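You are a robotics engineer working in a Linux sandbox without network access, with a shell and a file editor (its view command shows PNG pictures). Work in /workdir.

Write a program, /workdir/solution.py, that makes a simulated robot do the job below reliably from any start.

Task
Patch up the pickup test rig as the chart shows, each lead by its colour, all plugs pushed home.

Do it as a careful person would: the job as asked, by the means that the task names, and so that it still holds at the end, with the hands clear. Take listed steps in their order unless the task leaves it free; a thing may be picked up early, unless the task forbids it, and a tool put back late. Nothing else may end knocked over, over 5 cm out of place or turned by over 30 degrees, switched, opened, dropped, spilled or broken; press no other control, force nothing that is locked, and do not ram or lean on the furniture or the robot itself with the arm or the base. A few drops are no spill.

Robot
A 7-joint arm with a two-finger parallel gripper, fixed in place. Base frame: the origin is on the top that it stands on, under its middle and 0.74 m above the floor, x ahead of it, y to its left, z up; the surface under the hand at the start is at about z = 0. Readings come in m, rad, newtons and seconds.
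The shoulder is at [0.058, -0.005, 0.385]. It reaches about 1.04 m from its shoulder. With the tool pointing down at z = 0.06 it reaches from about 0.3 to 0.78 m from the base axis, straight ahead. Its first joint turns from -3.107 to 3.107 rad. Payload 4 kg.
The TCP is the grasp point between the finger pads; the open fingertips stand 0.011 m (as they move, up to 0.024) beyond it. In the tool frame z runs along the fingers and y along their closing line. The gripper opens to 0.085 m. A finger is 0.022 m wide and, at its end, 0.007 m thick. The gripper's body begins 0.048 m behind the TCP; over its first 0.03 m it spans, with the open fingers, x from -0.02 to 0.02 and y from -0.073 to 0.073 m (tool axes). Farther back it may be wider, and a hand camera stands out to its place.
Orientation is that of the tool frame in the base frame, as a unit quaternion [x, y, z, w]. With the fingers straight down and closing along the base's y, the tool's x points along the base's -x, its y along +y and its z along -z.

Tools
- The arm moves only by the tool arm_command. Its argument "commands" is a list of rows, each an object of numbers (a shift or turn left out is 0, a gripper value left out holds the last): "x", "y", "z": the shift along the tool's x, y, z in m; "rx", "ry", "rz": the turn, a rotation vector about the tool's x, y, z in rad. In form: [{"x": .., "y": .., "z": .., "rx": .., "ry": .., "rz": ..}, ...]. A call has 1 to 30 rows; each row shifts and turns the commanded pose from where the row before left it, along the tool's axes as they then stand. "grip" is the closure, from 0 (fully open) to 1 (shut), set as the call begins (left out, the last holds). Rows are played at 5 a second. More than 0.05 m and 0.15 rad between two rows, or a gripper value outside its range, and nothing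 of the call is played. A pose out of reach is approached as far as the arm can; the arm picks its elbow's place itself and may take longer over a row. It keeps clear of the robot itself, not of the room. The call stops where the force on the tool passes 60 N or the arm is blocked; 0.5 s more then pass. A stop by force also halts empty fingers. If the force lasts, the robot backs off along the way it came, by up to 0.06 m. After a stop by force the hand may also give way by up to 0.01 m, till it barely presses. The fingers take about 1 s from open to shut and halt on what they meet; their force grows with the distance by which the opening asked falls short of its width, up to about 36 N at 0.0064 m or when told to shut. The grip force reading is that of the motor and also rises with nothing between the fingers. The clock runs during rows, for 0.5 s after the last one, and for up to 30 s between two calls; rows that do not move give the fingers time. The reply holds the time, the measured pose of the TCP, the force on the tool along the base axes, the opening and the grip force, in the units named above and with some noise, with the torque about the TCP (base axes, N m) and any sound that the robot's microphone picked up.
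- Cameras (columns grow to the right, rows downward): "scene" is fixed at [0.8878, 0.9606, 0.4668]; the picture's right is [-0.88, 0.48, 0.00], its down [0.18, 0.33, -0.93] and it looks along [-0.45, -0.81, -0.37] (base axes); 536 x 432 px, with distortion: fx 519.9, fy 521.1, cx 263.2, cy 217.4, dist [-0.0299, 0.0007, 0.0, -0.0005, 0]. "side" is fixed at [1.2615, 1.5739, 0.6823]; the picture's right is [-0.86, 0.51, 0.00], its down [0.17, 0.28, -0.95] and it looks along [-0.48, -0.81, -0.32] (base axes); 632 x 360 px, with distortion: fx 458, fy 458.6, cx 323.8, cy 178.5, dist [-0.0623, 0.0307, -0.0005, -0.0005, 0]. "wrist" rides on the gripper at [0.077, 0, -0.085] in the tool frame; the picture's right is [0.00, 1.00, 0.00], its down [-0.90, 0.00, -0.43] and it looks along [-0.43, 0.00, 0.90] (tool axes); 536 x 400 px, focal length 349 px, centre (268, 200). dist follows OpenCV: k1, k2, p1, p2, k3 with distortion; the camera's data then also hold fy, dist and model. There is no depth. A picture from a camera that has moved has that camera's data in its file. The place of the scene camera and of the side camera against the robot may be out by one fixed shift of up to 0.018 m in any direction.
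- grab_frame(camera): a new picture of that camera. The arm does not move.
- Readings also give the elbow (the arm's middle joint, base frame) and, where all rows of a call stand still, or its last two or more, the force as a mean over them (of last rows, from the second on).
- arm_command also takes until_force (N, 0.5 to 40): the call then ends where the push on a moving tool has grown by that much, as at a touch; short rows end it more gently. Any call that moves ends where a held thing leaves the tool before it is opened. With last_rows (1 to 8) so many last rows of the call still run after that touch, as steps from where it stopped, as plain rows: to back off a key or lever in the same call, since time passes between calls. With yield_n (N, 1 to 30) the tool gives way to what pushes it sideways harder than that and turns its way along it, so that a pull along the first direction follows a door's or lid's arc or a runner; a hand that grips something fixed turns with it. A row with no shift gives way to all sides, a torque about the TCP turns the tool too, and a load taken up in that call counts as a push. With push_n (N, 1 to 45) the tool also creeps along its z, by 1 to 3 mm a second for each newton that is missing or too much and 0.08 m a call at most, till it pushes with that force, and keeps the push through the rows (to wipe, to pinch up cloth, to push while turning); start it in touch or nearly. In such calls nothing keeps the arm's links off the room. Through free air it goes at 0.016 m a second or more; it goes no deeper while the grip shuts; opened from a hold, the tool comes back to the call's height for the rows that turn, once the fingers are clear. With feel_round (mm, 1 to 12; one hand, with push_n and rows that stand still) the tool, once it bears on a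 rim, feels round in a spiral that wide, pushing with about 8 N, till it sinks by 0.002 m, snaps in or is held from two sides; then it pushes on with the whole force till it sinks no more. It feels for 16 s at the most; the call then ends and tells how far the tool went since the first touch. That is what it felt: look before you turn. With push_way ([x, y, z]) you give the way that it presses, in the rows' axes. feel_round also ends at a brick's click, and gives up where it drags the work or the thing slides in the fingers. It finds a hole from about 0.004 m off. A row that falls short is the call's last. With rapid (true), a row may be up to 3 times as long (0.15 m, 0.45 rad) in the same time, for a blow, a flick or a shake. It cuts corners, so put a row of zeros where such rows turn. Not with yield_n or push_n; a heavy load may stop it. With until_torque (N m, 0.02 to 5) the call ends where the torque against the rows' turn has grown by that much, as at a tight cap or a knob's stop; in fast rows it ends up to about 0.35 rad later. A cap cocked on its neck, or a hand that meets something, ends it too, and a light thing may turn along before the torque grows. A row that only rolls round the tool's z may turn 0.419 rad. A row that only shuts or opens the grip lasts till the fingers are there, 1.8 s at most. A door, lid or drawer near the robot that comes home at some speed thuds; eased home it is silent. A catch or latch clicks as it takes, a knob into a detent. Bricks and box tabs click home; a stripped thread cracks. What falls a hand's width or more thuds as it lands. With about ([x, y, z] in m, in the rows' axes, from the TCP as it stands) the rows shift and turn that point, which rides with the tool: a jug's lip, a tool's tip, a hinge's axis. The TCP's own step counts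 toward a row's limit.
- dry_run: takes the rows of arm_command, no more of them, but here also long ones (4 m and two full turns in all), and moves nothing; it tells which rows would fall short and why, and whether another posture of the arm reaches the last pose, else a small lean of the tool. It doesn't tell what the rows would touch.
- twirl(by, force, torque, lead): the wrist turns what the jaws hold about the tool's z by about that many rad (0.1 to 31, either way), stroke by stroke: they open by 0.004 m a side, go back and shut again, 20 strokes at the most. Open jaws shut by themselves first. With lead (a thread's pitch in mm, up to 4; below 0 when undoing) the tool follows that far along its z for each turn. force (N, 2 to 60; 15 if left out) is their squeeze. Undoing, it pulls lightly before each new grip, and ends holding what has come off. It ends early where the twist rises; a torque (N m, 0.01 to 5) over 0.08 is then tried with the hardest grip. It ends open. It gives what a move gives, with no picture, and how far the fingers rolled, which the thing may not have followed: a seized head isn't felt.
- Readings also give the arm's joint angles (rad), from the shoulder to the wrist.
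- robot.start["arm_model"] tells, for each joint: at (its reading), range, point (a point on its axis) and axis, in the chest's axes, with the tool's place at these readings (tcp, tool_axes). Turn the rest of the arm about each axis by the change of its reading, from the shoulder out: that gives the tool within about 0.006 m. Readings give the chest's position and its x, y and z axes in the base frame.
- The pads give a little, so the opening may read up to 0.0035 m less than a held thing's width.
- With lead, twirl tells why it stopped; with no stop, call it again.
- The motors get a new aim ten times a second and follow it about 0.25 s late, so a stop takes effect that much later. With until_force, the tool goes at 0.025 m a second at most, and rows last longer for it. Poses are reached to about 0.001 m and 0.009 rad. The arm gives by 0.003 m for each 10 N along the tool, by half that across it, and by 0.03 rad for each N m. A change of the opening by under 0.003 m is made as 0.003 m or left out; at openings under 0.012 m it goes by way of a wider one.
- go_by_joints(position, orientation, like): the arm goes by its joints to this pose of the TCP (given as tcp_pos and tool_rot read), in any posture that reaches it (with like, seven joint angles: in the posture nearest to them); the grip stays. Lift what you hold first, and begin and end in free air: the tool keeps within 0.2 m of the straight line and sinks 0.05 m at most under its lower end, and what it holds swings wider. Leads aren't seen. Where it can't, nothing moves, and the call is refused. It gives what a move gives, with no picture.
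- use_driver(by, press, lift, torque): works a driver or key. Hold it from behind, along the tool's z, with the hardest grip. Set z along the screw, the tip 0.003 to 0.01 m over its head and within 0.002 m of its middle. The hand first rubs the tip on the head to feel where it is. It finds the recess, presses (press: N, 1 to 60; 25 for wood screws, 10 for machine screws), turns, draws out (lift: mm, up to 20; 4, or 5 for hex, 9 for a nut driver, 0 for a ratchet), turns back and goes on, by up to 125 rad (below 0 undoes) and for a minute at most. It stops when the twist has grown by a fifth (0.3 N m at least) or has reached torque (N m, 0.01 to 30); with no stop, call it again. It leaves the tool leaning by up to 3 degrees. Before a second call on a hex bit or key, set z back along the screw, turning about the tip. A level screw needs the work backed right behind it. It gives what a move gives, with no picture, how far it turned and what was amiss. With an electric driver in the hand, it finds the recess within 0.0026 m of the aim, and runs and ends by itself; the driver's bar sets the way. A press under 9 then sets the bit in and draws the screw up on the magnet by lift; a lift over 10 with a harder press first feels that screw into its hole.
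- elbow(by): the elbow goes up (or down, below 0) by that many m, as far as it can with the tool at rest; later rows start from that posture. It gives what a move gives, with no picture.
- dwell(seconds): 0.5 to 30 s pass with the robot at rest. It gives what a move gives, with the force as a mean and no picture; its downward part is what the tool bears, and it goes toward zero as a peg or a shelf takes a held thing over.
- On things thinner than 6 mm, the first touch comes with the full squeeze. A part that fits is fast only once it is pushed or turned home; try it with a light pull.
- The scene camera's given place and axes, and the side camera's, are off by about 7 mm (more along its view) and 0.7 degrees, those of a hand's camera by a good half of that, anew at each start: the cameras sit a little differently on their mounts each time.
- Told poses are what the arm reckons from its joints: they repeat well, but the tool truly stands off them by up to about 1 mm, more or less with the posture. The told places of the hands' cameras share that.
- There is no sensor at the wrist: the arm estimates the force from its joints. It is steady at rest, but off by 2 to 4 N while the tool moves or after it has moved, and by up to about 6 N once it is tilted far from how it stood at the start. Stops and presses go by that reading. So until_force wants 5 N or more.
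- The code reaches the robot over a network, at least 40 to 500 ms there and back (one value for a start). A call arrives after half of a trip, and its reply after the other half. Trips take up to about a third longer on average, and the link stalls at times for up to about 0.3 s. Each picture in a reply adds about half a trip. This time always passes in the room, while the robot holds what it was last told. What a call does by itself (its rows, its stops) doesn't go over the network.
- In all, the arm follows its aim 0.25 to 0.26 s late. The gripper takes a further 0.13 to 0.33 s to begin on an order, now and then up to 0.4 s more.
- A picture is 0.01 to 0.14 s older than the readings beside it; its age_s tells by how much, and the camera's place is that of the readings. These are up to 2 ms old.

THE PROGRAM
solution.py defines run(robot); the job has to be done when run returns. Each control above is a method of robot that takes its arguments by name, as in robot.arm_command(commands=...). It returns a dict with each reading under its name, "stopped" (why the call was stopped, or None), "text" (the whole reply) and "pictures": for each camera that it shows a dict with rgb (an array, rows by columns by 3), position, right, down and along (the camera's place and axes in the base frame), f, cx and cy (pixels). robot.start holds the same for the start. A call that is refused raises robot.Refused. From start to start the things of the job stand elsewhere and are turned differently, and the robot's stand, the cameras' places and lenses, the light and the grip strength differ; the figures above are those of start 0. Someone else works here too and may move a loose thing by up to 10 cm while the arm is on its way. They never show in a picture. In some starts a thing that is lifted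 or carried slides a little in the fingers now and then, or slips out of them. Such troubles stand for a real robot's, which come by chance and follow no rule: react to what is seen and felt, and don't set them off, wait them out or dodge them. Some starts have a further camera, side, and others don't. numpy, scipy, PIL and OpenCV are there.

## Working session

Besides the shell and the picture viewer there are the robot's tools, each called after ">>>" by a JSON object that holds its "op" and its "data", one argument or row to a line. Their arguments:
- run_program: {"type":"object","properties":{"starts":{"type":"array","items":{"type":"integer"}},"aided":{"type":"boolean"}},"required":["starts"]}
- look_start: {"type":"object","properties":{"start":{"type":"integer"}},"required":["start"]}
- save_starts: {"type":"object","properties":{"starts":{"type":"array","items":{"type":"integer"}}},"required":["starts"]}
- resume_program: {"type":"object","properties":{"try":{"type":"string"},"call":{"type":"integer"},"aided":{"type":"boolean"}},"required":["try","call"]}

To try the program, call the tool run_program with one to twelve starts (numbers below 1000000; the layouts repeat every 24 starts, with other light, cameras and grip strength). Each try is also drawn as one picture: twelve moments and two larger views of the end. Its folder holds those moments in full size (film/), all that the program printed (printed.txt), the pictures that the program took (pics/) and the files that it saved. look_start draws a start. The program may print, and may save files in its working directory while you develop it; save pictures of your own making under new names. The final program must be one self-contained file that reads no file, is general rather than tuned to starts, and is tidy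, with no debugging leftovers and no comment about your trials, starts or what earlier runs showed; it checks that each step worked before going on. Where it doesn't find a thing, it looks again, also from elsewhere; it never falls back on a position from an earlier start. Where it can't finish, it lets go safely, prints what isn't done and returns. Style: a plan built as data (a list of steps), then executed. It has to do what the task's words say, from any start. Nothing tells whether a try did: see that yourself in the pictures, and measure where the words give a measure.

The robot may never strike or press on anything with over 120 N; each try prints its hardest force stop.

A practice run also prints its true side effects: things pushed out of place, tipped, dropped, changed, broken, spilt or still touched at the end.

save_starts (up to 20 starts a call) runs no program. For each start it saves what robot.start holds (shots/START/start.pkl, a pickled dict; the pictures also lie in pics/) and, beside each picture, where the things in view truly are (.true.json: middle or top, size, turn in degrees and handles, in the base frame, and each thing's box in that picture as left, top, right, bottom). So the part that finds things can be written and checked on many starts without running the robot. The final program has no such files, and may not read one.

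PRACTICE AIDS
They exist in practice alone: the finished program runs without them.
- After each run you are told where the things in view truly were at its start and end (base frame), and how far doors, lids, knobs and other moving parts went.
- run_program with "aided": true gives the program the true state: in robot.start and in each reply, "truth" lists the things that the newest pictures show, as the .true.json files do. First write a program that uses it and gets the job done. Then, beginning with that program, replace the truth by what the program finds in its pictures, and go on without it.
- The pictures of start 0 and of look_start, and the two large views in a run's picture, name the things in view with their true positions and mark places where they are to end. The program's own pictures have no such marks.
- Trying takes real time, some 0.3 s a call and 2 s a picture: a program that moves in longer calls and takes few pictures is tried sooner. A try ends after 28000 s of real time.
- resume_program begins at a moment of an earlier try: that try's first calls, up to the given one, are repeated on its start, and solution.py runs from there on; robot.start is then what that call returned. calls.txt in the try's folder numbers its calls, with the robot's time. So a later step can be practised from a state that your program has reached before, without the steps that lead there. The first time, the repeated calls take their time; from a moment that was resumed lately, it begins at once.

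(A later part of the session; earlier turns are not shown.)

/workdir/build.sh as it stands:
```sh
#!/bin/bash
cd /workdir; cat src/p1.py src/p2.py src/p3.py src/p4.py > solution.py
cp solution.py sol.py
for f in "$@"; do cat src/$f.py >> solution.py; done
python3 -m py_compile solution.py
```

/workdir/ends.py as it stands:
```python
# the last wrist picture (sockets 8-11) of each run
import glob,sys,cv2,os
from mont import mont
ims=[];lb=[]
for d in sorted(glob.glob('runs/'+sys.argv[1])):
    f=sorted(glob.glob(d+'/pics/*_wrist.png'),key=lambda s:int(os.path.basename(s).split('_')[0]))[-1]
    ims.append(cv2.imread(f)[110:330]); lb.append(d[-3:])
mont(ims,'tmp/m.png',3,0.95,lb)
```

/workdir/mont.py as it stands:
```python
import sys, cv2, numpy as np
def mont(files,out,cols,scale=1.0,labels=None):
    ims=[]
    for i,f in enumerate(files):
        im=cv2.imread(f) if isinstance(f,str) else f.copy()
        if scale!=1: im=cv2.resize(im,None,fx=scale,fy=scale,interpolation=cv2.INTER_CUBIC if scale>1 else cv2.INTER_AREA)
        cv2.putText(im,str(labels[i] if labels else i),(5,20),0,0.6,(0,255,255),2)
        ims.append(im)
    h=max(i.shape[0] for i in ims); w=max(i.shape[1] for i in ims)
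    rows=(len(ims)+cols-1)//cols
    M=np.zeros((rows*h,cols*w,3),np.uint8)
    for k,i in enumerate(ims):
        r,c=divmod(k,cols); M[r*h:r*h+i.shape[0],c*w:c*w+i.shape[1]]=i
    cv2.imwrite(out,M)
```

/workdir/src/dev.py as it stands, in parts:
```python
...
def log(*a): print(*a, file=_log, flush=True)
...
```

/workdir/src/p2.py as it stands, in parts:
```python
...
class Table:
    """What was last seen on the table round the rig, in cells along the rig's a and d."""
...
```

>>> {"op": "run_program", "data": {
  "starts": [300,311,245]
}}

```text
start 300: the program ran to its end; ended at 1081 s after 571 calls; force stops 0; side effects: none; picture: runs/034_start300/film.png
truly, at the start (base frame, m): white patch lead middle [0.651, 0.208, 0.003]; white plug middle [0.556, 0.189, 0.006], turned 140.0 degrees; white plug middle [0.572, 0.152, 0.006], turned 137.0 degrees; red patch lead middle [0.181, 0.285, 0.003]; red plug middle [0.252, 0.35, 0.006], turned -164.0 degrees; red plug middle [0.273, 0.316, 0.006], turned 139.0 degrees; yellow patch lead middle [0.714, 0.227, 0.005]; yellow plug middle [0.635, 0.289, 0.005], turned -117.0 degrees; yellow plug middle [0.622, 0.245, 0.006], turned -112.0 degrees; blue patch lead middle [0.173, 0.158, 0.003]; blue plug middle [0.27, 0.171, 0.006], turned 106.0 degrees; blue plug middle [0.266, 0.131, 0.006], turned -108.0 degrees; green patch lead middle [0.738, 0.22, 0.005]; green plug middle [0.643, 0.192, 0.006], turned 85.0 degrees; green plug middle [0.668, 0.16, 0.005], turned 117.0 degrees; purple patch lead middle [0.099, 0.206, 0.003]
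truly, at the end (base frame, m): white patch lead middle [0.602, 0.204, 0.022]; white plug middle [0.633, 0.115, 0.042], turned 164.0 degrees; white plug middle [0.561, 0.115, 0.042], turned 171.0 degrees; red patch lead middle [0.547, 0.205, 0.025]; red plug middle [0.597, 0.115, 0.042], turned -9.0 degrees; red plug middle [0.489, 0.115, 0.042], turned -177.0 degrees; yellow patch lead middle [0.44, 0.191, 0.023]; yellow plug middle [0.525, 0.115, 0.042], turned 3.0 degrees; yellow plug middle [0.345, 0.115, 0.042], turned 178.0 degrees; blue patch lead middle [0.382, 0.2, 0.02]; blue plug middle [0.453, 0.115, 0.042], turned -178.0 degrees; blue plug middle [0.309, 0.115, 0.042], turned 180.0 degrees; green patch lead middle [0.348, 0.199, 0.02]; green plug middle [0.273, 0.115, 0.042], turned -5.0 degrees; green plug middle [0.417, 0.115, 0.042], turned 179.0 degrees; purple patch lead middle [0.298, 0.194, 0.027]
All leads are plugged in.

start 311: the program ran to its end; ended at 1414 s after 672 calls; force stops 0; side effects: none; picture: runs/034_start311/film.png
truly, at the start (base frame, m): white patch lead middle [0.313, -0.048, 0.002]; white plug middle [0.272, -0.093, 0.006], turned 114.0 degrees; white plug middle [0.283, -0.131, 0.006], turned -87.0 degrees; red patch lead middle [0.0, -0.357, 0.003]; red plug middle [0.047, -0.273, 0.006], turned -120.0 degrees; yellow patch lead middle [0.381, 0.069, 0.003]; yellow plug middle [0.331, -0.015, 0.006], turned 165.0 degrees; yellow plug middle [0.369, -0.028, 0.006], turned -113.0 degrees; blue patch lead middle [-0.025, -0.416, 0.004]; blue plug middle [0.045, -0.349, 0.006], turned -53.0 degrees; blue plug middle [0.067, -0.382, 0.005], turned -59.0 degrees; green patch lead middle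 [0.531, 0.046, 0.003]; green plug middle [0.456, -0.014, 0.006], turned 164.0 degrees; green plug middle [0.487, -0.04, 0.006], turned -166.0 degrees; purple patch lead middle [-0.05, -0.52, 0.003]; purple plug middle [0.0, -0.438, 0.006], turned -58.0 degrees
truly, at the end (base frame, m): white patch lead middle [0.333, -0.069, 0.027]; white plug middle [0.366, -0.108, 0.042], turned -137.0 degrees; white plug middle [0.315, -0.158, 0.042], turned -138.0 degrees; red patch lead middle [0.253, -0.139, 0.022]; red plug middle [0.264, -0.209, 0.042], turned 47.0 degrees; red plug middle [0.34, -0.133, 0.042], turned 47.0 degrees; yellow patch lead middle [0.2, -0.226, 0.015]; yellow plug middle [0.29, -0.184, 0.042], turned -117.0 degrees; yellow plug middle [0.163, -0.311, 0.042], turned -124.0 degrees; blue patch lead middle [0.162, -0.232, 0.025]; blue plug middle [0.137, -0.336, 0.042], turned -134.0 degrees; blue plug middle [0.239, -0.235, 0.042], turned -137.0 degrees; green patch lead middle [0.105, -0.27, 0.023]; green plug middle [0.214, -0.26, 0.042], turned 43.0 degrees; green plug middle [0.112, -0.362, 0.042], turned -130.0 degrees; purple patch lead middle [0.078, -0.277, 0.019]
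All leads are plugged in.

start 245: the program ran to its end; ended at 1276 s after 586 calls; force stops 0; side effects: none; picture: runs/034_start245/film.png
truly, at the start (base frame, m): white patch lead middle [0.74, -0.312, 0.003]; white plug middle [0.741, -0.215, 0.006], turned 39.0 degrees; white plug middle [0.702, -0.223, 0.006], turned 175.0 degrees; red patch lead middle [0.252, 0.186, 0.003]; red plug middle [0.312, 0.11, 0.006], turned 118.0 degrees; red plug middle [0.276, 0.093, 0.006], turned 42.0 degrees; yellow patch lead middle [0.657, -0.256, 0.002]; yellow plug middle [0.582, -0.191, 0.006], turned 82.0 degrees; yellow plug middle [0.571, -0.229, 0.006], turned -168.0 degrees; blue patch lead middle [0.292, 0.058, 0.004]; blue plug middle [0.39, 0.071, 0.006], turned 85.0 degrees; blue plug middle [0.384, 0.032, 0.006], turned -133.0 degrees; green patch lead middle [0.581, -0.61, 0.003]; green plug middle [0.527, -0.529, 0.006], turned 69.0 degrees; green plug middle [0.499, -0.558, 0.006], turned 99.0 degrees; purple patch lead middle [0.27, 0.013, 0.003]
truly, at the end (base frame, m): white patch lead middle [0.571, -0.281, 0.022]; white plug middle [0.529, -0.366, 0.042], turned -44.0 degrees; white plug middle [0.478, -0.315, 0.042], turned 129.0 degrees; red patch lead middle [0.53, -0.241, 0.024]; red plug middle [0.504, -0.34, 0.042], turned 141.0 degrees; red plug middle [0.427, -0.264, 0.042], turned 137.0 degrees; yellow patch lead middle [0.444, -0.186, 0.021]; yellow plug middle [0.453, -0.29, 0.042], turned -43.0 degrees; yellow plug middle [0.325, -0.163, 0.042], turned 135.0 degrees; blue patch lead middle [0.409, -0.126, 0.02]; blue plug middle [0.402, -0.239, 0.042], turned -44.0 degrees; blue plug middle [0.3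, -0.137, 0.042], turned 134.0 degrees; green patch lead middle [0.357, -0.125, 0.052]; green plug middle [0.376, -0.213, 0.042], turned 135.0 degrees; green plug middle [0.274, -0.112, 0.042], turned 135.0 degrees; purple patch lead middle [0.362, -0.078, 0.023]
All leads are plugged in.
```

```bash
cd /workdir && for r in runs/034_*; do python3 - $r <<'EOF'
import sys,re,numpy as np
t=open(sys.argv[1]+'/log.txt').read(); t=t[t.index('> inspect'):]
F=[np.linalg.norm(eval(m)) for m in re.findall(r'F=(\[.*?\])',t)]
print(sys.argv[1],'re-pushes',t.count('> push_home'),'snaps',t.count('snap'),'max force %.0f'%max(F),'troubles',t.count('! '))
EOF
done
cat > src/x8.py <<'EOF'

_k = [0]
def is_crossed(*a):
    _k[0] += 1
    return _k[0] in (1, 3, 4, 5)
Table.has_company = lambda s, p: True
_pp = patching_plan
def patching_plan(job): return _pp(job)[:4] + [("inspect",)]
ROUNDS = 1
EOF
./build.sh dev x8
```

```text
runs/034_start245 re-pushes 12 snaps 0 max force 31 troubles 0
runs/034_start300 re-pushes 12 snaps 0 max force 36 troubles 0
runs/034_start311 re-pushes 12 snaps 0 max force 4 troubles 0
```

>>> {"op": "run_program", "data": {
  "starts": [303]
}}

```text
start 303: the program ran to its end; ended at 444 s after 238 calls; force stops 0; side effects: none; picture: runs/035_start303/film.png
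truly, at the start (base frame, m): white patch lead middle [0.822, 0.291, 0.003]; white plug middle [0.725, 0.284, 0.006], turned 131.0 degrees; white plug middle [0.736, 0.245, 0.006], turned -85.0 degrees; red patch lead middle [0.228, 0.183, 0.003]; red plug middle [0.306, 0.24, 0.006], turned 174.0 degrees; red plug middle [0.322, 0.204, 0.006], turned 146.0 degrees; yellow patch lead middle [0.691, 0.211, 0.002]; yellow plug middle [0.592, 0.202, 0.006], turned 124.0 degrees; yellow plug middle [0.611, 0.167, 0.006], turned 165.0 degrees; blue patch lead middle [0.158, 0.351, 0.003]; blue plug middle [0.254, 0.342, 0.006], turned 91.0 degrees; blue plug middle [0.243, 0.304, 0.006], turned -118.0 degrees; green patch lead middle [0.835, 0.099, 0.003]; green plug middle [0.738, 0.095, 0.006], turned 128.0 degrees; green plug middle [0.748, 0.056, 0.006], turned 158.0 degrees; purple patch lead middle [0.135, 0.156, 0.003]
truly, at the end (base frame, m): white patch lead middle [0.6, 0.205, 0.022]; white plug middle [0.561, 0.115, 0.042], turned 6.0 degrees; white plug middle [0.633, 0.115, 0.042], turned 176.0 degrees; red patch lead middle [0.228, 0.183, 0.003]; red plug middle [0.306, 0.24, 0.006], turned 174.0 degrees; red plug middle [0.322, 0.204, 0.006], turned 146.0 degrees; yellow patch lead middle [0.439, 0.194, 0.022]; yellow plug middle [0.345, 0.115, 0.042], turned -12.0 degrees; yellow plug middle [0.525, 0.115, 0.042], turned 178.0 degrees; blue patch lead middle [0.158, 0.351, 0.003]; blue plug middle [0.254, 0.342, 0.006], turned 91.0 degrees; blue plug middle [0.243, 0.304, 0.006], turned -118.0 degrees; green patch lead middle [0.835, 0.099, 0.003]; green plug middle [0.738, 0.095, 0.006], turned 128.0 degrees; green plug middle [0.748, 0.056,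 0.006], turned 158.0 degrees; purple patch lead middle [0.135, 0.156, 0.003]
plug_in yellow 1 - another lead's cord came up with the plug
plug_in yellow 2 - another lead's cord came up with the plug
plug_in yellow 2 - another lead's cord came up with the plug
plug_in yellow 2 - another lead's cord came up with the plug
Not done: red, blue, green, purple.
```

```bash
cd /workdir && ./build.sh && awk 'length>100' solution.py; cmp solution.py sol.py && grep -c -E "pickle|log\.txt|_crossed\(\*a" solution.py; rm -rf src_v10 && cp -r src src_v10 && cp solution.py solution_v10.py; diff <(cat src_v9/p?.py) solution.py | grep '^>' | cut -c1-110
```

```text
0
> REGRASP, HOPELESS = 1.4, 4.5
> HOME, UNEVEN = 0.0025, 0.0008
>     # A white body's end is told by brightness rather than hue, which shows it farther in.
>     out = outs[best] - shift + 0.0005 * (colour == "white")
>     return out if shares[0, best] > 0.4 and sharpness > 0.1 else None
> def is_crossed(picture, tip, way):
>     """Does something run over a held plug's body? Shadows on it have only soft edges."""
>     side = unit(np.cross(picture.position - tip, way))
>     back, aside = grid(np.linspace(PIN + 0.003, BODY_END - 0.004, 14),
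>                        np.linspace(-0.003, 0.003, 13)).T
>     body = np.c_[-back, aside, np.sqrt(BODY_RADIUS ** 2 - aside ** 2)]
>     points = tip + body @ np.array([way, side, np.cross(way, side)])
>     tones = picture.sample(cv2.GaussianBlur(picture.tones, (0, 0), 1), points.reshape(14, 13, 3))
>     edges = np.linalg.norm(tones[:, 2:] - tones[:, :-2], axis=-1).max(1)
>     return np.percentile(edges, 70) > 0.66
> 
> 
>     def has_company(self, plug):
>         """Was a part of another lead seen next to the plug?"""
>         cells = self.cells[np.linalg.norm(self.points - plug.middle, axis=-1) < 0.03]
>         return np.sum((cells > self.OTHER) & (cells != self.CODES[plug.colour])) > 30
> 
>     def line_in(self, picture):
>         """The held plug's tip and way in the base frame when the picture was taken."""
>         position, axes = picture.tool()
>         return position + axes @ self.tip, axes @ self.way
> 
>         tip, way = self.line_in(picture)
>         self.tip[1] += side_offset(picture, tip, way) @ picture.tool()[1][:, 1]
>         boxed_in = self.path(self.way_up()[-1:]) is None
>         return self.reach(goals, levels, allowed) if boxed_in and self.rise(allowed) else None
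> 
>     def way_up(self):
>         return within_reach(np.linspace(self.arm.aim, shifted(self.arm.aim, HOVER * UP), 7))
> 
>     def rise(self, allowed=None):
>         """Take a low hand up on a straight line, which needs less room than a move by the
>         joints. Tells whether that was possible."""
>         arm, line = self.arm, self.way_up()
>         clear = self.rig.clearance(line, max(arm.opening, arm.width()))
>         possible = (arm.aim[2] < 0.3 and clear.min() > min(0.015, clear[0] - 0.002)
>                     and (allowed is None or allowed(line)))
>         if possible:
>             arm.follow(line[-1:])
>         return possible
>             picture = self.picture()
>             grasp.correct(picture)
>             if self.table.has_company(grasp.plug) and is_crossed(picture, *grasp.line_in(picture)):
>                 self.touch_down(grasp.pose)
>                 self.let_go()
>                 raise Trouble("another lead's cord came up with the plug")
>         those that stand out. Against its neighbours a plug is measured more finely than alone."""
>         seated = [out for out in seats.values() if out < HOME]
>             if len(seated) > 2 and np.median(seated) + UNEVEN < out < HOME:
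>                 self.proud.add(socket)
>             if self.rig is not None:
>                 self.rise()
```

>>> {"op": "run_program", "data": {
  "starts": [324,325,326,327,328,329,330,331,332,333,334,335]
}}

```text
start 324: the program ran to its end; ended at 763 s after 364 calls; force stops 0; side effects: none; picture: runs/036_start324/film.png
truly, at the start (base frame, m): white patch lead middle [0.651, 0.208, 0.003]; white plug middle [0.556, 0.189, 0.006], turned 140.0 degrees; white plug middle [0.572, 0.152, 0.006], turned 137.0 degrees; red patch lead middle [0.181, 0.285, 0.003]; red plug middle [0.252, 0.35, 0.006], turned -164.0 degrees; red plug middle [0.273, 0.316, 0.006], turned 139.0 degrees; yellow patch lead middle [0.714, 0.227, 0.005]; yellow plug middle [0.635, 0.289, 0.005], turned -117.0 degrees; yellow plug middle [0.622, 0.245, 0.006], turned -112.0 degrees; blue patch lead middle [0.173, 0.158, 0.003]; blue plug middle [0.27, 0.171, 0.006], turned 106.0 degrees; blue plug middle [0.266, 0.131, 0.006], turned -108.0 degrees; green patch lead middle [0.738, 0.22, 0.005]; green plug middle [0.643, 0.192, 0.006], turned 85.0 degrees; green plug middle [0.668, 0.16, 0.005], turned 117.0 degrees; purple patch lead middle [0.099, 0.206, 0.003]
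truly, at the end (base frame, m): white patch lead middle [0.603, 0.204, 0.021]; white plug middle [0.633, 0.115, 0.042], turned -3.0 degrees; white plug middle [0.561, 0.115, 0.042], turned 180.0 degrees; red patch lead middle [0.547, 0.204, 0.024]; red plug middle [0.597, 0.115, 0.042], turned 163.0 degrees; red plug middle [0.489, 0.115, 0.042], turned -178.0 degrees; yellow patch lead middle [0.439, 0.191, 0.023]; yellow plug middle [0.525, 0.115, 0.042], turned 0.0 degrees; yellow plug middle [0.345, 0.115, 0.042], turned -170.0 degrees; blue patch lead middle [0.382, 0.2, 0.019]; blue plug middle [0.453, 0.115, 0.042], turned 179.0 degrees; blue plug middle [0.309, 0.115, 0.042], turned 173.0 degrees; green patch lead middle [0.347, 0.201, 0.023]; green plug middle [0.273, 0.115, 0.042], turned -43.0 degrees; green plug middle [0.417, 0.115, 0.042], turned -175.0 degrees; purple patch lead middle [0.312, 0.201, 0.026]
All leads are plugged in.

start 325: the program ran to its end; ended at 1102 s after 484 calls; force stops 0; side effects: none; picture: runs/036_start325/film.png
truly, at the start (base frame, m): white patch lead middle [0.21, 0.244, 0.003]; white plug middle [0.139, 0.179, 0.006], turned 154.0 degrees; white plug middle [0.171, 0.156, 0.006], turned -48.0 degrees; red patch lead middle [0.177, -0.364, 0.003]; red plug middle [0.134, -0.277, 0.006], turned -61.0 degrees; red plug middle [0.173, -0.268, 0.006], turned -147.0 degrees; yellow patch lead middle [0.262, 0.272, 0.004]; yellow plug middle [0.242, 0.173, 0.006], turned 176.0 degrees; yellow plug middle [0.287, 0.18, 0.005], turned -179.0 degrees; blue patch lead middle [0.25, -0.335, 0.003]; blue plug middle [0.225, -0.241, 0.006], turned -159.0 degrees; blue plug middle [0.265, -0.239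, 0.006], turned -7.0 degrees; green patch lead middle [0.426, 0.369, 0.003]; green plug middle [0.393, 0.278, 0.006], turned -165.0 degrees; green plug middle [0.433, 0.273, 0.006], turned -135.0 degrees; purple patch lead middle [0.415, -0.421, 0.003]
truly, at the end (base frame, m): white patch lead middle [0.272, 0.136, 0.032]; white plug middle [0.335, 0.111, 0.042], turned 90.0 degrees; white plug middle [0.335, 0.183, 0.042], turned -89.0 degrees; red patch lead middle [0.247, 0.097, 0.022]; red plug middle [0.335, 0.147, 0.042], turned -84.0 degrees; red plug middle [0.335, 0.039, 0.042], turned -96.0 degrees; yellow patch lead middle [0.262, -0.016, 0.026]; yellow plug middle [0.335, 0.075, 0.042], turned 3.0 degrees; yellow plug middle [0.335, -0.105, 0.042], turned -90.0 degrees; blue patch lead middle [0.269, -0.055, 0.024]; blue plug middle [0.335, -0.141, 0.042], turned 72.0 degrees; blue plug middle [0.335, 0.003, 0.042], turned -91.0 degrees; green patch lead middle [0.251, -0.104, 0.02]; green plug middle [0.335, -0.177, 0.042], turned -83.0 degrees; green plug middle [0.335, -0.033, 0.042], turned 82.0 degrees; purple patch lead middle [0.26, -0.129, 0.02]
plug_in green 2 - no clear way leads there
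All leads are plugged in.

start 326: the program ran to its end; ended at 953 s after 416 calls; force stops 0; side effects: none; picture: runs/036_start326/film.png
truly, at the start (base frame, m): white patch lead middle [0.153, 0.207, 0.003]; white plug middle [0.153, 0.11, 0.006], turned -145.0 degrees; white plug middle [0.192, 0.118, 0.006], turned -115.0 degrees; red patch lead middle [0.201, -0.324, 0.004]; red plug middle [0.162, -0.236, 0.005], turned 11.0 degrees; red plug middle [0.201, -0.228, 0.005], turned 10.0 degrees; yellow patch lead middle [0.255, 0.28, 0.003]; yellow plug middle [0.211, 0.194, 0.006], turned -54.0 degrees; yellow plug middle [0.248, 0.183, 0.006], turned -174.0 degrees; blue patch lead middle [0.241, -0.363, 0.003]; blue plug middle [0.244, -0.266, 0.006], turned 83.0 degrees; blue plug middle [0.282, -0.275, 0.006], turned -20.0 degrees; green patch lead middle [0.279, 0.346, 0.004]; green plug middle [0.256, 0.25, 0.005], turned 174.0 degrees; green plug middle [0.295, 0.252, 0.005], turned 179.0 degrees; purple patch lead middle [0.365, -0.419, 0.003]
truly, at the end (base frame, m): white patch lead middle [0.246, 0.154, 0.019]; white plug middle [0.335, 0.111, 0.042], turned -75.0 degrees; white plug middle [0.335, 0.183, 0.042], turned -77.0 degrees; red patch lead middle [0.258, 0.116, 0.023]; red plug middle [0.335, 0.147, 0.042], turned -154.0 degrees; red plug middle [0.335, 0.039, 0.042], turned -89.0 degrees; yellow patch lead middle [0.259, -0.017, 0.028]; yellow plug middle [0.335, 0.075, 0.042], turned -90.0 degrees; yellow plug middle [0.335, -0.105, 0.042], turned 83.0 degrees; blue patch lead middle [0.27, -0.055, 0.018]; blue plug middle [0.335, -0.141, 0.042], turned -91.0 degrees; blue plug middle [0.335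, 0.003, 0.042], turned -97.0 degrees; green patch lead middle [0.267, -0.091, 0.02]; green plug middle [0.335, -0.033, 0.042], turned 89.0 degrees; green plug middle [0.335, -0.177, 0.042], turned -89.0 degrees; purple patch lead middle [0.264, -0.125, 0.022]
All leads are plugged in.

start 327: the program ran to its end; ended at 710 s after 344 calls; force stops 0; side effects: none; picture: runs/036_start327/film.png
truly, at the start (base frame, m): white patch lead middle [0.822, 0.291, 0.003]; white plug middle [0.725, 0.284, 0.006], turned 131.0 degrees; white plug middle [0.736, 0.245, 0.006], turned -85.0 degrees; red patch lead middle [0.228, 0.183, 0.003]; red plug middle [0.306, 0.24, 0.006], turned 174.0 degrees; red plug middle [0.322, 0.204, 0.006], turned 146.0 degrees; yellow patch lead middle [0.691, 0.211, 0.002]; yellow plug middle [0.592, 0.202, 0.006], turned 124.0 degrees; yellow plug middle [0.611, 0.167, 0.006], turned 165.0 degrees; blue patch lead middle [0.158, 0.351, 0.003]; blue plug middle [0.254, 0.342, 0.006], turned 91.0 degrees; blue plug middle [0.243, 0.304, 0.006], turned -118.0 degrees; green patch lead middle [0.835, 0.099, 0.003]; green plug middle [0.738, 0.095, 0.006], turned 128.0 degrees; green plug middle [0.748, 0.056, 0.006], turned 158.0 degrees; purple patch lead middle [0.135, 0.156, 0.003]
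truly, at the end (base frame, m): white patch lead middle [0.6, 0.206, 0.022]; white plug middle [0.633, 0.115, 0.042], turned 180.0 degrees; white plug middle [0.561, 0.115, 0.042], turned -175.0 degrees; red patch lead middle [0.53, 0.197, 0.026]; red plug middle [0.489, 0.115, 0.042], turned 3.0 degrees; red plug middle [0.597, 0.115, 0.042], turned -177.0 degrees; yellow patch lead middle [0.446, 0.183, 0.02]; yellow plug middle [0.525, 0.115, 0.042], turned 8.0 degrees; yellow plug middle [0.345, 0.115, 0.042], turned -173.0 degrees; blue patch lead middle [0.381, 0.2, 0.02]; blue plug middle [0.453, 0.115, 0.042], turned 15.0 degrees; blue plug middle [0.309, 0.115, 0.042], turned 175.0 degrees; green patch lead middle [0.351, 0.196, 0.024]; green plug middle [0.417, 0.115, 0.042], turned -180.0 degrees; green plug middle [0.273, 0.115, 0.042], turned -176.0 degrees; purple patch lead middle [0.305, 0.186, 0.027]
All leads are plugged in.

start 328: the program ran to its end; ended at 759 s after 351 calls; force stops 0; side effects: none; picture: runs/036_start328/film.png
truly, at the start (base frame, m): white patch lead middle [0.472, 0.485, 0.003]; white plug middle [0.403, 0.416, 0.006], turned 170.0 degrees; white plug middle [0.437, 0.394, 0.006], turned -160.0 degrees; red patch lead middle [0.18, 0.137, 0.003]; red plug middle [0.202, 0.231, 0.006], turned -100.0 degrees; red plug middle [0.238, 0.214, 0.006], turned 174.0 degrees; yellow patch lead middle [0.651, 0.407, 0.003]; yellow plug middle [0.557, 0.383, 0.006], turned 167.0 degrees; yellow plug middle [0.574, 0.347, 0.006], turned 146.0 degrees; blue patch lead middle [0.289, -0.069, 0.002]; blue plug middle [0.286, 0.027, 0.006], turned 179.0 degrees; blue plug middle [0.326, 0.022, 0.006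], turned -12.0 degrees; green patch lead middle [0.752, 0.41, 0.003]; green plug middle [0.695, 0.332, 0.006], turned 179.0 degrees; green plug middle [0.731, 0.315, 0.006], turned -151.0 degrees; purple patch lead middle [0.221, -0.169, 0.003]
truly, at the end (base frame, m): white patch lead middle [0.563, 0.287, 0.02]; white plug middle [0.598, 0.195, 0.042], turned 35.0 degrees; white plug middle [0.649, 0.246, 0.042], turned 40.0 degrees; red patch lead middle [0.518, 0.232, 0.026]; red plug middle [0.547, 0.144, 0.042], turned 52.0 degrees; red plug middle [0.624, 0.221, 0.042], turned 51.0 degrees; yellow patch lead middle [0.462, 0.155, 0.018]; yellow plug middle [0.573, 0.17, 0.042], turned -129.0 degrees; yellow plug middle [0.445, 0.042, 0.042], turned -127.0 degrees; blue patch lead middle [0.421, 0.121, 0.017]; blue plug middle [0.42, 0.017, 0.042], turned 49.0 degrees; blue plug middle [0.522, 0.119, 0.042], turned 49.0 degrees; green patch lead middle [0.395, 0.095, 0.022]; green plug middle [0.496, 0.093, 0.042], turned 43.0 degrees; green plug middle [0.394, -0.009, 0.042], turned -133.0 degrees; purple patch lead middle [0.367, 0.072, 0.027]
All leads are plugged in.

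start 329: the program ran to its end; ended at 781 s after 348 calls; force stops 0; side effects: none; picture: runs/036_start329/film.png
truly, at the start (base frame, m): white patch lead middle [0.679, 0.462, 0.003]; white plug middle [0.583, 0.458, 0.006], turned 127.0 degrees; white plug middle [0.592, 0.419, 0.006], turned 151.0 degrees; red patch lead middle [0.185, 0.1, 0.003]; red plug middle [0.235, 0.182, 0.006], turned -119.0 degrees; red plug middle [0.264, 0.155, 0.006], turned 155.0 degrees; yellow patch lead middle [0.71, 0.404, 0.003]; yellow plug middle [0.621, 0.364, 0.006], turned 176.0 degrees; yellow plug middle [0.645, 0.332, 0.006], turned 159.0 degrees; blue patch lead middle [0.209, -0.066, 0.003]; blue plug middle [0.262, 0.015, 0.006], turned 153.0 degrees; blue plug middle [0.29, -0.013, 0.006], turned -56.0 degrees; green patch lead middle [0.809, 0.385, 0.003]; green plug middle [0.73, 0.33, 0.006], turned 160.0 degrees; green plug middle [0.759, 0.303, 0.006], turned -170.0 degrees; purple patch lead middle [0.237, -0.161, 0.003]
truly, at the end (base frame, m): white patch lead middle [0.562, 0.286, 0.02]; white plug middle [0.598, 0.195, 0.042], turned 24.0 degrees; white plug middle [0.649, 0.246, 0.042], turned 40.0 degrees; red patch lead middle [0.516, 0.236, 0.026]; red plug middle [0.547, 0.144, 0.042], turned 48.0 degrees; red plug middle [0.624, 0.221, 0.042], turned -136.0 degrees; yellow patch lead middle [0.454, 0.162, 0.018]; yellow plug middle [0.445, 0.043, 0.042], turned 38.0 degrees; yellow plug middle [0.573, 0.17, 0.042], turned -131.0 degrees; blue patch lead middle [0.431, 0.124, 0.021]; blue plug middle [0.42, 0.017, 0.042], turned 49.0 degrees; blue plug middle [0.522, 0.119, 0.042], turned -145.0 degrees; green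 patch lead middle [0.413, 0.079, 0.026]; green plug middle [0.496, 0.093, 0.042], turned -122.0 degrees; green plug middle [0.395, -0.008, 0.042], turned -127.0 degrees; purple patch lead middle [0.363, 0.071, 0.021]
All leads are plugged in.

start 330: the program ran to its end; ended at 890 s after 404 calls; force stops 0; side effects: none; picture: runs/036_start330/film.png
truly, at the start (base frame, m): white patch lead middle [0.169, 0.157, 0.003]; white plug middle [0.155, 0.061, 0.006], turned -153.0 degrees; white plug middle [0.195, 0.064, 0.006], turned -123.0 degrees; red patch lead middle [0.121, -0.386, 0.003]; red plug middle [0.159, -0.298, 0.006], turned -111.0 degrees; red plug middle [0.192, -0.321, 0.006], turned 163.0 degrees; yellow patch lead middle [0.261, 0.264, 0.003]; yellow plug middle [0.251, 0.168, 0.006], turned -123.0 degrees; yellow plug middle [0.291, 0.172, 0.006], turned -144.0 degrees; blue patch lead middle [0.266, -0.504, 0.003]; blue plug middle [0.23, -0.414, 0.006], turned -152.0 degrees; blue plug middle [0.269, -0.407, 0.006], turned -1.0 degrees; green patch lead middle [0.428, 0.283, 0.003]; green plug middle [0.395, 0.192, 0.006], turned -165.0 degrees; green plug middle [0.434, 0.186, 0.006], turned -135.0 degrees; purple patch lead middle [0.381, -0.516, 0.003]
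truly, at the end (base frame, m): white patch lead middle [0.246, 0.054, 0.02]; white plug middle [0.335, 0.011, 0.042], turned 77.0 degrees; white plug middle [0.335, 0.083, 0.042], turned -89.0 degrees; red patch lead middle [0.259, -0.014, 0.027]; red plug middle [0.335, 0.047, 0.042], turned 94.0 degrees; red plug middle [0.335, -0.061, 0.042], turned 90.0 degrees; yellow patch lead middle [0.277, -0.115, 0.017]; yellow plug middle [0.335, -0.025, 0.042], turned 83.0 degrees; yellow plug middle [0.335, -0.205, 0.042], turned -90.0 degrees; blue patch lead middle [0.263, -0.154, 0.021]; blue plug middle [0.335, -0.241, 0.042], turned -93.0 degrees; blue plug middle [0.335, -0.097, 0.042], turned -90.0 degrees; green patch lead middle [0.251, -0.207, 0.02]; green plug middle [0.335, -0.277, 0.042], turned -86.0 degrees; green plug middle [0.335, -0.133, 0.042], turned -88.0 degrees; purple patch lead middle [0.262, -0.227, 0.022]
All leads are plugged in.

start 331: the program ran to its end; ended at 1716 s after 690 calls; force stops 0; side effects: none; picture: runs/036_start331/film.png
truly, at the start (base frame, m): white patch lead middle [0.253, 0.259, 0.009]; white plug middle [0.267, 0.166, 0.005], turned -164.0 degrees; white plug middle [0.306, 0.176, 0.006], turned -164.0 degrees; red patch lead middle [0.332, -0.203, 0.002]; red plug middle [0.278, -0.127, 0.006], turned -12.0 degrees; red plug middle [0.312, -0.106, 0.006], turned -143.0 degrees; yellow patch lead middle [0.302, 0.344, 0.003]; yellow plug middle [0.231, 0.277, 0.006], turned 156.0 degrees; yellow plug middle [0.264, 0.255, 0.006], turned 168.0 degrees; blue patch lead middle [0.185, -0.224, 0.003]; blue plug middle [0.215, -0.132, 0.006], turned -17.0 degrees; green patch lead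 middle [0.446, 0.447, 0.003]; green plug middle [0.412, 0.357, 0.006], turned -166.0 degrees; green plug middle [0.451, 0.35, 0.006], turned -136.0 degrees; purple patch lead middle [0.473, -0.334, 0.003]; purple plug middle [0.42, -0.253, 0.006], turned -81.0 degrees
truly, at the end (base frame, m): white patch lead middle [0.248, 0.204, 0.027]; white plug middle [0.335, 0.161, 0.042], turned -90.0 degrees; white plug middle [0.335, 0.233, 0.042], turned -90.0 degrees; red patch lead middle [0.256, 0.154, 0.027]; red plug middle [0.335, 0.197, 0.042], turned -91.0 degrees; red plug middle [0.335, 0.089, 0.042], turned -89.0 degrees; yellow patch lead middle [0.262, 0.037, 0.029]; yellow plug middle [0.335, 0.125, 0.042], turned -88.0 degrees; yellow plug middle [0.335, -0.055, 0.042], turned 88.0 degrees; blue patch lead middle [0.259, -0.019, 0.031]; blue plug middle [0.335, 0.053, 0.042], turned -87.0 degrees; blue plug middle [0.335, -0.091, 0.042], turned -91.0 degrees; green patch lead middle [0.252, -0.062, 0.023]; green plug middle [0.335, -0.127, 0.042], turned -83.0 degrees; green plug middle [0.335, 0.017, 0.042], turned -86.0 degrees; purple patch lead middle [0.258, -0.092, 0.027]
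All leads are plugged in.

start 332: the program ran to its end; ended at 858 s after 383 calls; force stops 0; side effects: none; picture: runs/036_start332/film.png
truly, at the start (base frame, m): white patch lead middle [0.615, 0.328, 0.003]; white plug middle [0.524, 0.295, 0.006], turned 146.0 degrees; white plug middle [0.544, 0.261, 0.006], turned 162.0 degrees; red patch lead middle [0.336, -0.105, 0.003]; red plug middle [0.358, -0.011, 0.006], turned -130.0 degrees; red plug middle [0.394, -0.028, 0.006], turned 174.0 degrees; yellow patch lead middle [0.633, 0.256, 0.003]; yellow plug middle [0.571, 0.181, 0.006], turned -160.0 degrees; yellow plug middle [0.607, 0.163, 0.006], turned -169.0 degrees; blue patch lead middle [0.224, -0.163, 0.003]; blue plug middle [0.259, -0.072, 0.006], turned 168.0 degrees; blue plug middle [0.293, -0.094, 0.006], turned -46.0 degrees; green patch lead middle [0.773, 0.308, 0.003]; green plug middle [0.705, 0.239, 0.006], turned 171.0 degrees; green plug middle [0.739, 0.217, 0.006], turned -159.0 degrees; purple patch lead middle [0.219, -0.263, 0.003]
truly, at the end (base frame, m): white patch lead middle [0.566, 0.218, 0.021]; white plug middle [0.649, 0.175, 0.042], turned -137.0 degrees; white plug middle [0.598, 0.125, 0.042], turned -131.0 degrees; red patch lead middle [0.525, 0.177, 0.023]; red plug middle [0.624, 0.15, 0.042], turned -145.0 degrees; red plug middle [0.547, 0.074, 0.042], turned -138.0 degrees; yellow patch lead middle [0.471, 0.082, 0.016]; yellow plug middle [0.573, 0.099, 0.042], turned -132.0 degrees; yellow plug middle [0.445, -0.028, 0.042], turned -132.0 degrees; blue patch lead middle [0.434, 0.052, 0.019]; blue plug middle [0.42, -0.054, 0.042], turned 49.0 degrees; blue plug middle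 [0.522, 0.048, 0.042], turned -143.0 degrees; green patch lead middle [0.413, 0.011, 0.026]; green plug middle [0.496, 0.023, 0.042], turned 39.0 degrees; green plug middle [0.394, -0.079, 0.042], turned -136.0 degrees; purple patch lead middle [0.362, -0.007, 0.019]
All leads are plugged in.

start 333: the program ran to its end; ended at 796 s after 368 calls; force stops 0; side effects: none; picture: runs/036_start333/film.png
truly, at the start (base frame, m): white patch lead middle [0.54, 0.429, 0.003]; white plug middle [0.447, 0.403, 0.006], turned 140.0 degrees; white plug middle [0.465, 0.367, 0.006], turned 171.0 degrees; red patch lead middle [0.164, 0.125, 0.003]; red plug middle [0.21, 0.21, 0.006], turned -115.0 degrees; red plug middle [0.24, 0.184, 0.006], turned 158.0 degrees; yellow patch lead middle [0.636, 0.373, 0.003]; yellow plug middle [0.556, 0.317, 0.006], turned -172.0 degrees; yellow plug middle [0.585, 0.29, 0.006], turned 166.0 degrees; blue patch lead middle [0.199, -0.005, 0.003]; blue plug middle [0.283, 0.043, 0.006], turned 126.0 degrees; blue plug middle [0.295, 0.005, 0.006], turned -83.0 degrees; green patch lead middle [0.824, 0.363, 0.003]; green plug middle [0.778, 0.278, 0.006], turned -174.0 degrees; green plug middle [0.816, 0.267, 0.006], turned -143.0 degrees; purple patch lead middle [0.277, -0.236, 0.003]
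truly, at the end (base frame, m): white patch lead middle [0.564, 0.288, 0.023]; white plug middle [0.649, 0.246, 0.042], turned -85.0 degrees; white plug middle [0.598, 0.195, 0.042], turned -131.0 degrees; red patch lead middle [0.519, 0.239, 0.026]; red plug middle [0.547, 0.144, 0.042], turned 52.0 degrees; red plug middle [0.624, 0.22, 0.042], turned 60.0 degrees; yellow patch lead middle [0.465, 0.154, 0.017]; yellow plug middle [0.573, 0.17, 0.042], turned -69.0 degrees; yellow plug middle [0.445, 0.042, 0.042], turned -46.0 degrees; blue patch lead middle [0.409, 0.114, 0.02]; blue plug middle [0.42, 0.017, 0.042], turned 49.0 degrees; blue plug middle [0.522, 0.119, 0.042], turned -157.0 degrees; green patch lead middle [0.391, 0.092, 0.021]; green plug middle [0.496, 0.093, 0.042], turned -134.0 degrees; green plug middle [0.394, -0.009, 0.042], turned -125.0 degrees; purple patch lead middle [0.361, 0.077, 0.02]
All leads are plugged in.

start 334: the program ran to its end; ended at 790 s after 355 calls; force stops 0; side effects: none; picture: runs/036_start334/film.png
truly, at the start (base frame, m): white patch lead middle [0.545, 0.427, 0.003]; white plug middle [0.461, 0.38, 0.006], turned 155.0 degrees; white plug middle [0.487, 0.35, 0.006], turned -175.0 degrees; red patch lead middle [0.196, 0.113, 0.003]; red plug middle [0.274, 0.171, 0.006], turned -140.0 degrees; red plug middle [0.291, 0.135, 0.006], turned 134.0 degrees; yellow patch lead middle [0.663, 0.354, 0.003]; yellow plug middle [0.584, 0.298, 0.006], turned -172.0 degrees; yellow plug middle [0.614, 0.271, 0.006], turned 167.0 degrees; blue patch lead middle [0.288, -0.015, 0.003]; blue plug middle [0.321, 0.077, 0.006], turned 166.0 degrees; blue plug middle [0.355, 0.056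, 0.006], turned -42.0 degrees; green patch lead middle [0.83, 0.354, 0.003]; green plug middle [0.74, 0.319, 0.006], turned 146.0 degrees; green plug middle [0.762, 0.286, 0.006], turned 176.0 degrees; purple patch lead middle [0.262, -0.235, 0.003]
truly, at the end (base frame, m): white patch lead middle [0.568, 0.288, 0.02]; white plug middle [0.649, 0.246, 0.042], turned 40.0 degrees; white plug middle [0.598, 0.195, 0.042], turned -133.0 degrees; red patch lead middle [0.525, 0.246, 0.02]; red plug middle [0.624, 0.22, 0.042], turned -138.0 degrees; red plug middle [0.547, 0.144, 0.042], turned -143.0 degrees; yellow patch lead middle [0.464, 0.153, 0.018]; yellow plug middle [0.573, 0.17, 0.042], turned 38.0 degrees; yellow plug middle [0.445, 0.042, 0.042], turned -129.0 degrees; blue patch lead middle [0.415, 0.115, 0.018]; blue plug middle [0.42, 0.017, 0.042], turned 49.0 degrees; blue plug middle [0.522, 0.119, 0.042], turned -140.0 degrees; green patch lead middle [0.39, 0.089, 0.027]; green plug middle [0.496, 0.093, 0.042], turned 37.0 degrees; green plug middle [0.394, -0.009, 0.042], turned -129.0 degrees; purple patch lead middle [0.366, 0.08, 0.02]
All leads are plugged in.

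start 335: the program ran to its end; ended at 915 s after 400 calls; force stops 0; side effects: none; picture: runs/036_start335/film.png
truly, at the start (base frame, m): white patch lead middle [0.313, -0.048, 0.002]; white plug middle [0.272, -0.093, 0.006], turned 114.0 degrees; white plug middle [0.283, -0.131, 0.006], turned -87.0 degrees; red patch lead middle [-0.001, -0.357, 0.003]; red plug middle [0.008, -0.261, 0.006], turned 177.0 degrees; red plug middle [0.047, -0.273, 0.006], turned -120.0 degrees; yellow patch lead middle [0.381, 0.068, 0.003]; yellow plug middle [0.331, -0.015, 0.006], turned 165.0 degrees; yellow plug middle [0.369, -0.028, 0.006], turned -113.0 degrees; blue patch lead middle [-0.025, -0.416, 0.004]; blue plug middle [0.045, -0.349, 0.006], turned -53.0 degrees; blue plug middle [0.067, -0.382, 0.005], turned -59.0 degrees; green patch lead middle [0.531, 0.046, 0.003]; green plug middle [0.456, -0.015, 0.006], turned 164.0 degrees; green plug middle [0.487, -0.04, 0.006], turned -166.0 degrees; purple patch lead middle [-0.05, -0.52, 0.003]
truly, at the end (base frame, m): white patch lead middle [0.294, -0.1, 0.028]; white plug middle [0.366, -0.108, 0.042], turned -129.0 degrees; white plug middle [0.315, -0.159, 0.042], turned 45.0 degrees; red patch lead middle [0.241, -0.108, 0.022]; red plug middle [0.341, -0.133, 0.042], turned 48.0 degrees; red plug middle [0.264, -0.209, 0.042], turned -135.0 degrees; yellow patch lead middle [0.169, -0.192, 0.02]; yellow plug middle [0.163, -0.311, 0.042], turned 43.0 degrees; yellow plug middle [0.29, -0.184, 0.042], turned 41.0 degrees; blue patch lead middle [0.153, -0.229, 0.023]; blue plug middle [0.137, -0.337, 0.042], turned -136.0 degrees; blue plug middle [0.239, -0.235, 0.042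], turned -137.0 degrees; green patch lead middle [0.124, -0.263, 0.028]; green plug middle [0.214, -0.26, 0.042], turned 42.0 degrees; green plug middle [0.112, -0.362, 0.042], turned 35.0 degrees; purple patch lead middle [0.076, -0.278, 0.021]
plug_in white 2 - the plug has turned too far in the fingers
All leads are plugged in.
```

```bash
cd /workdir && python3 ends.py '036*'
```

```text
(no output)
```

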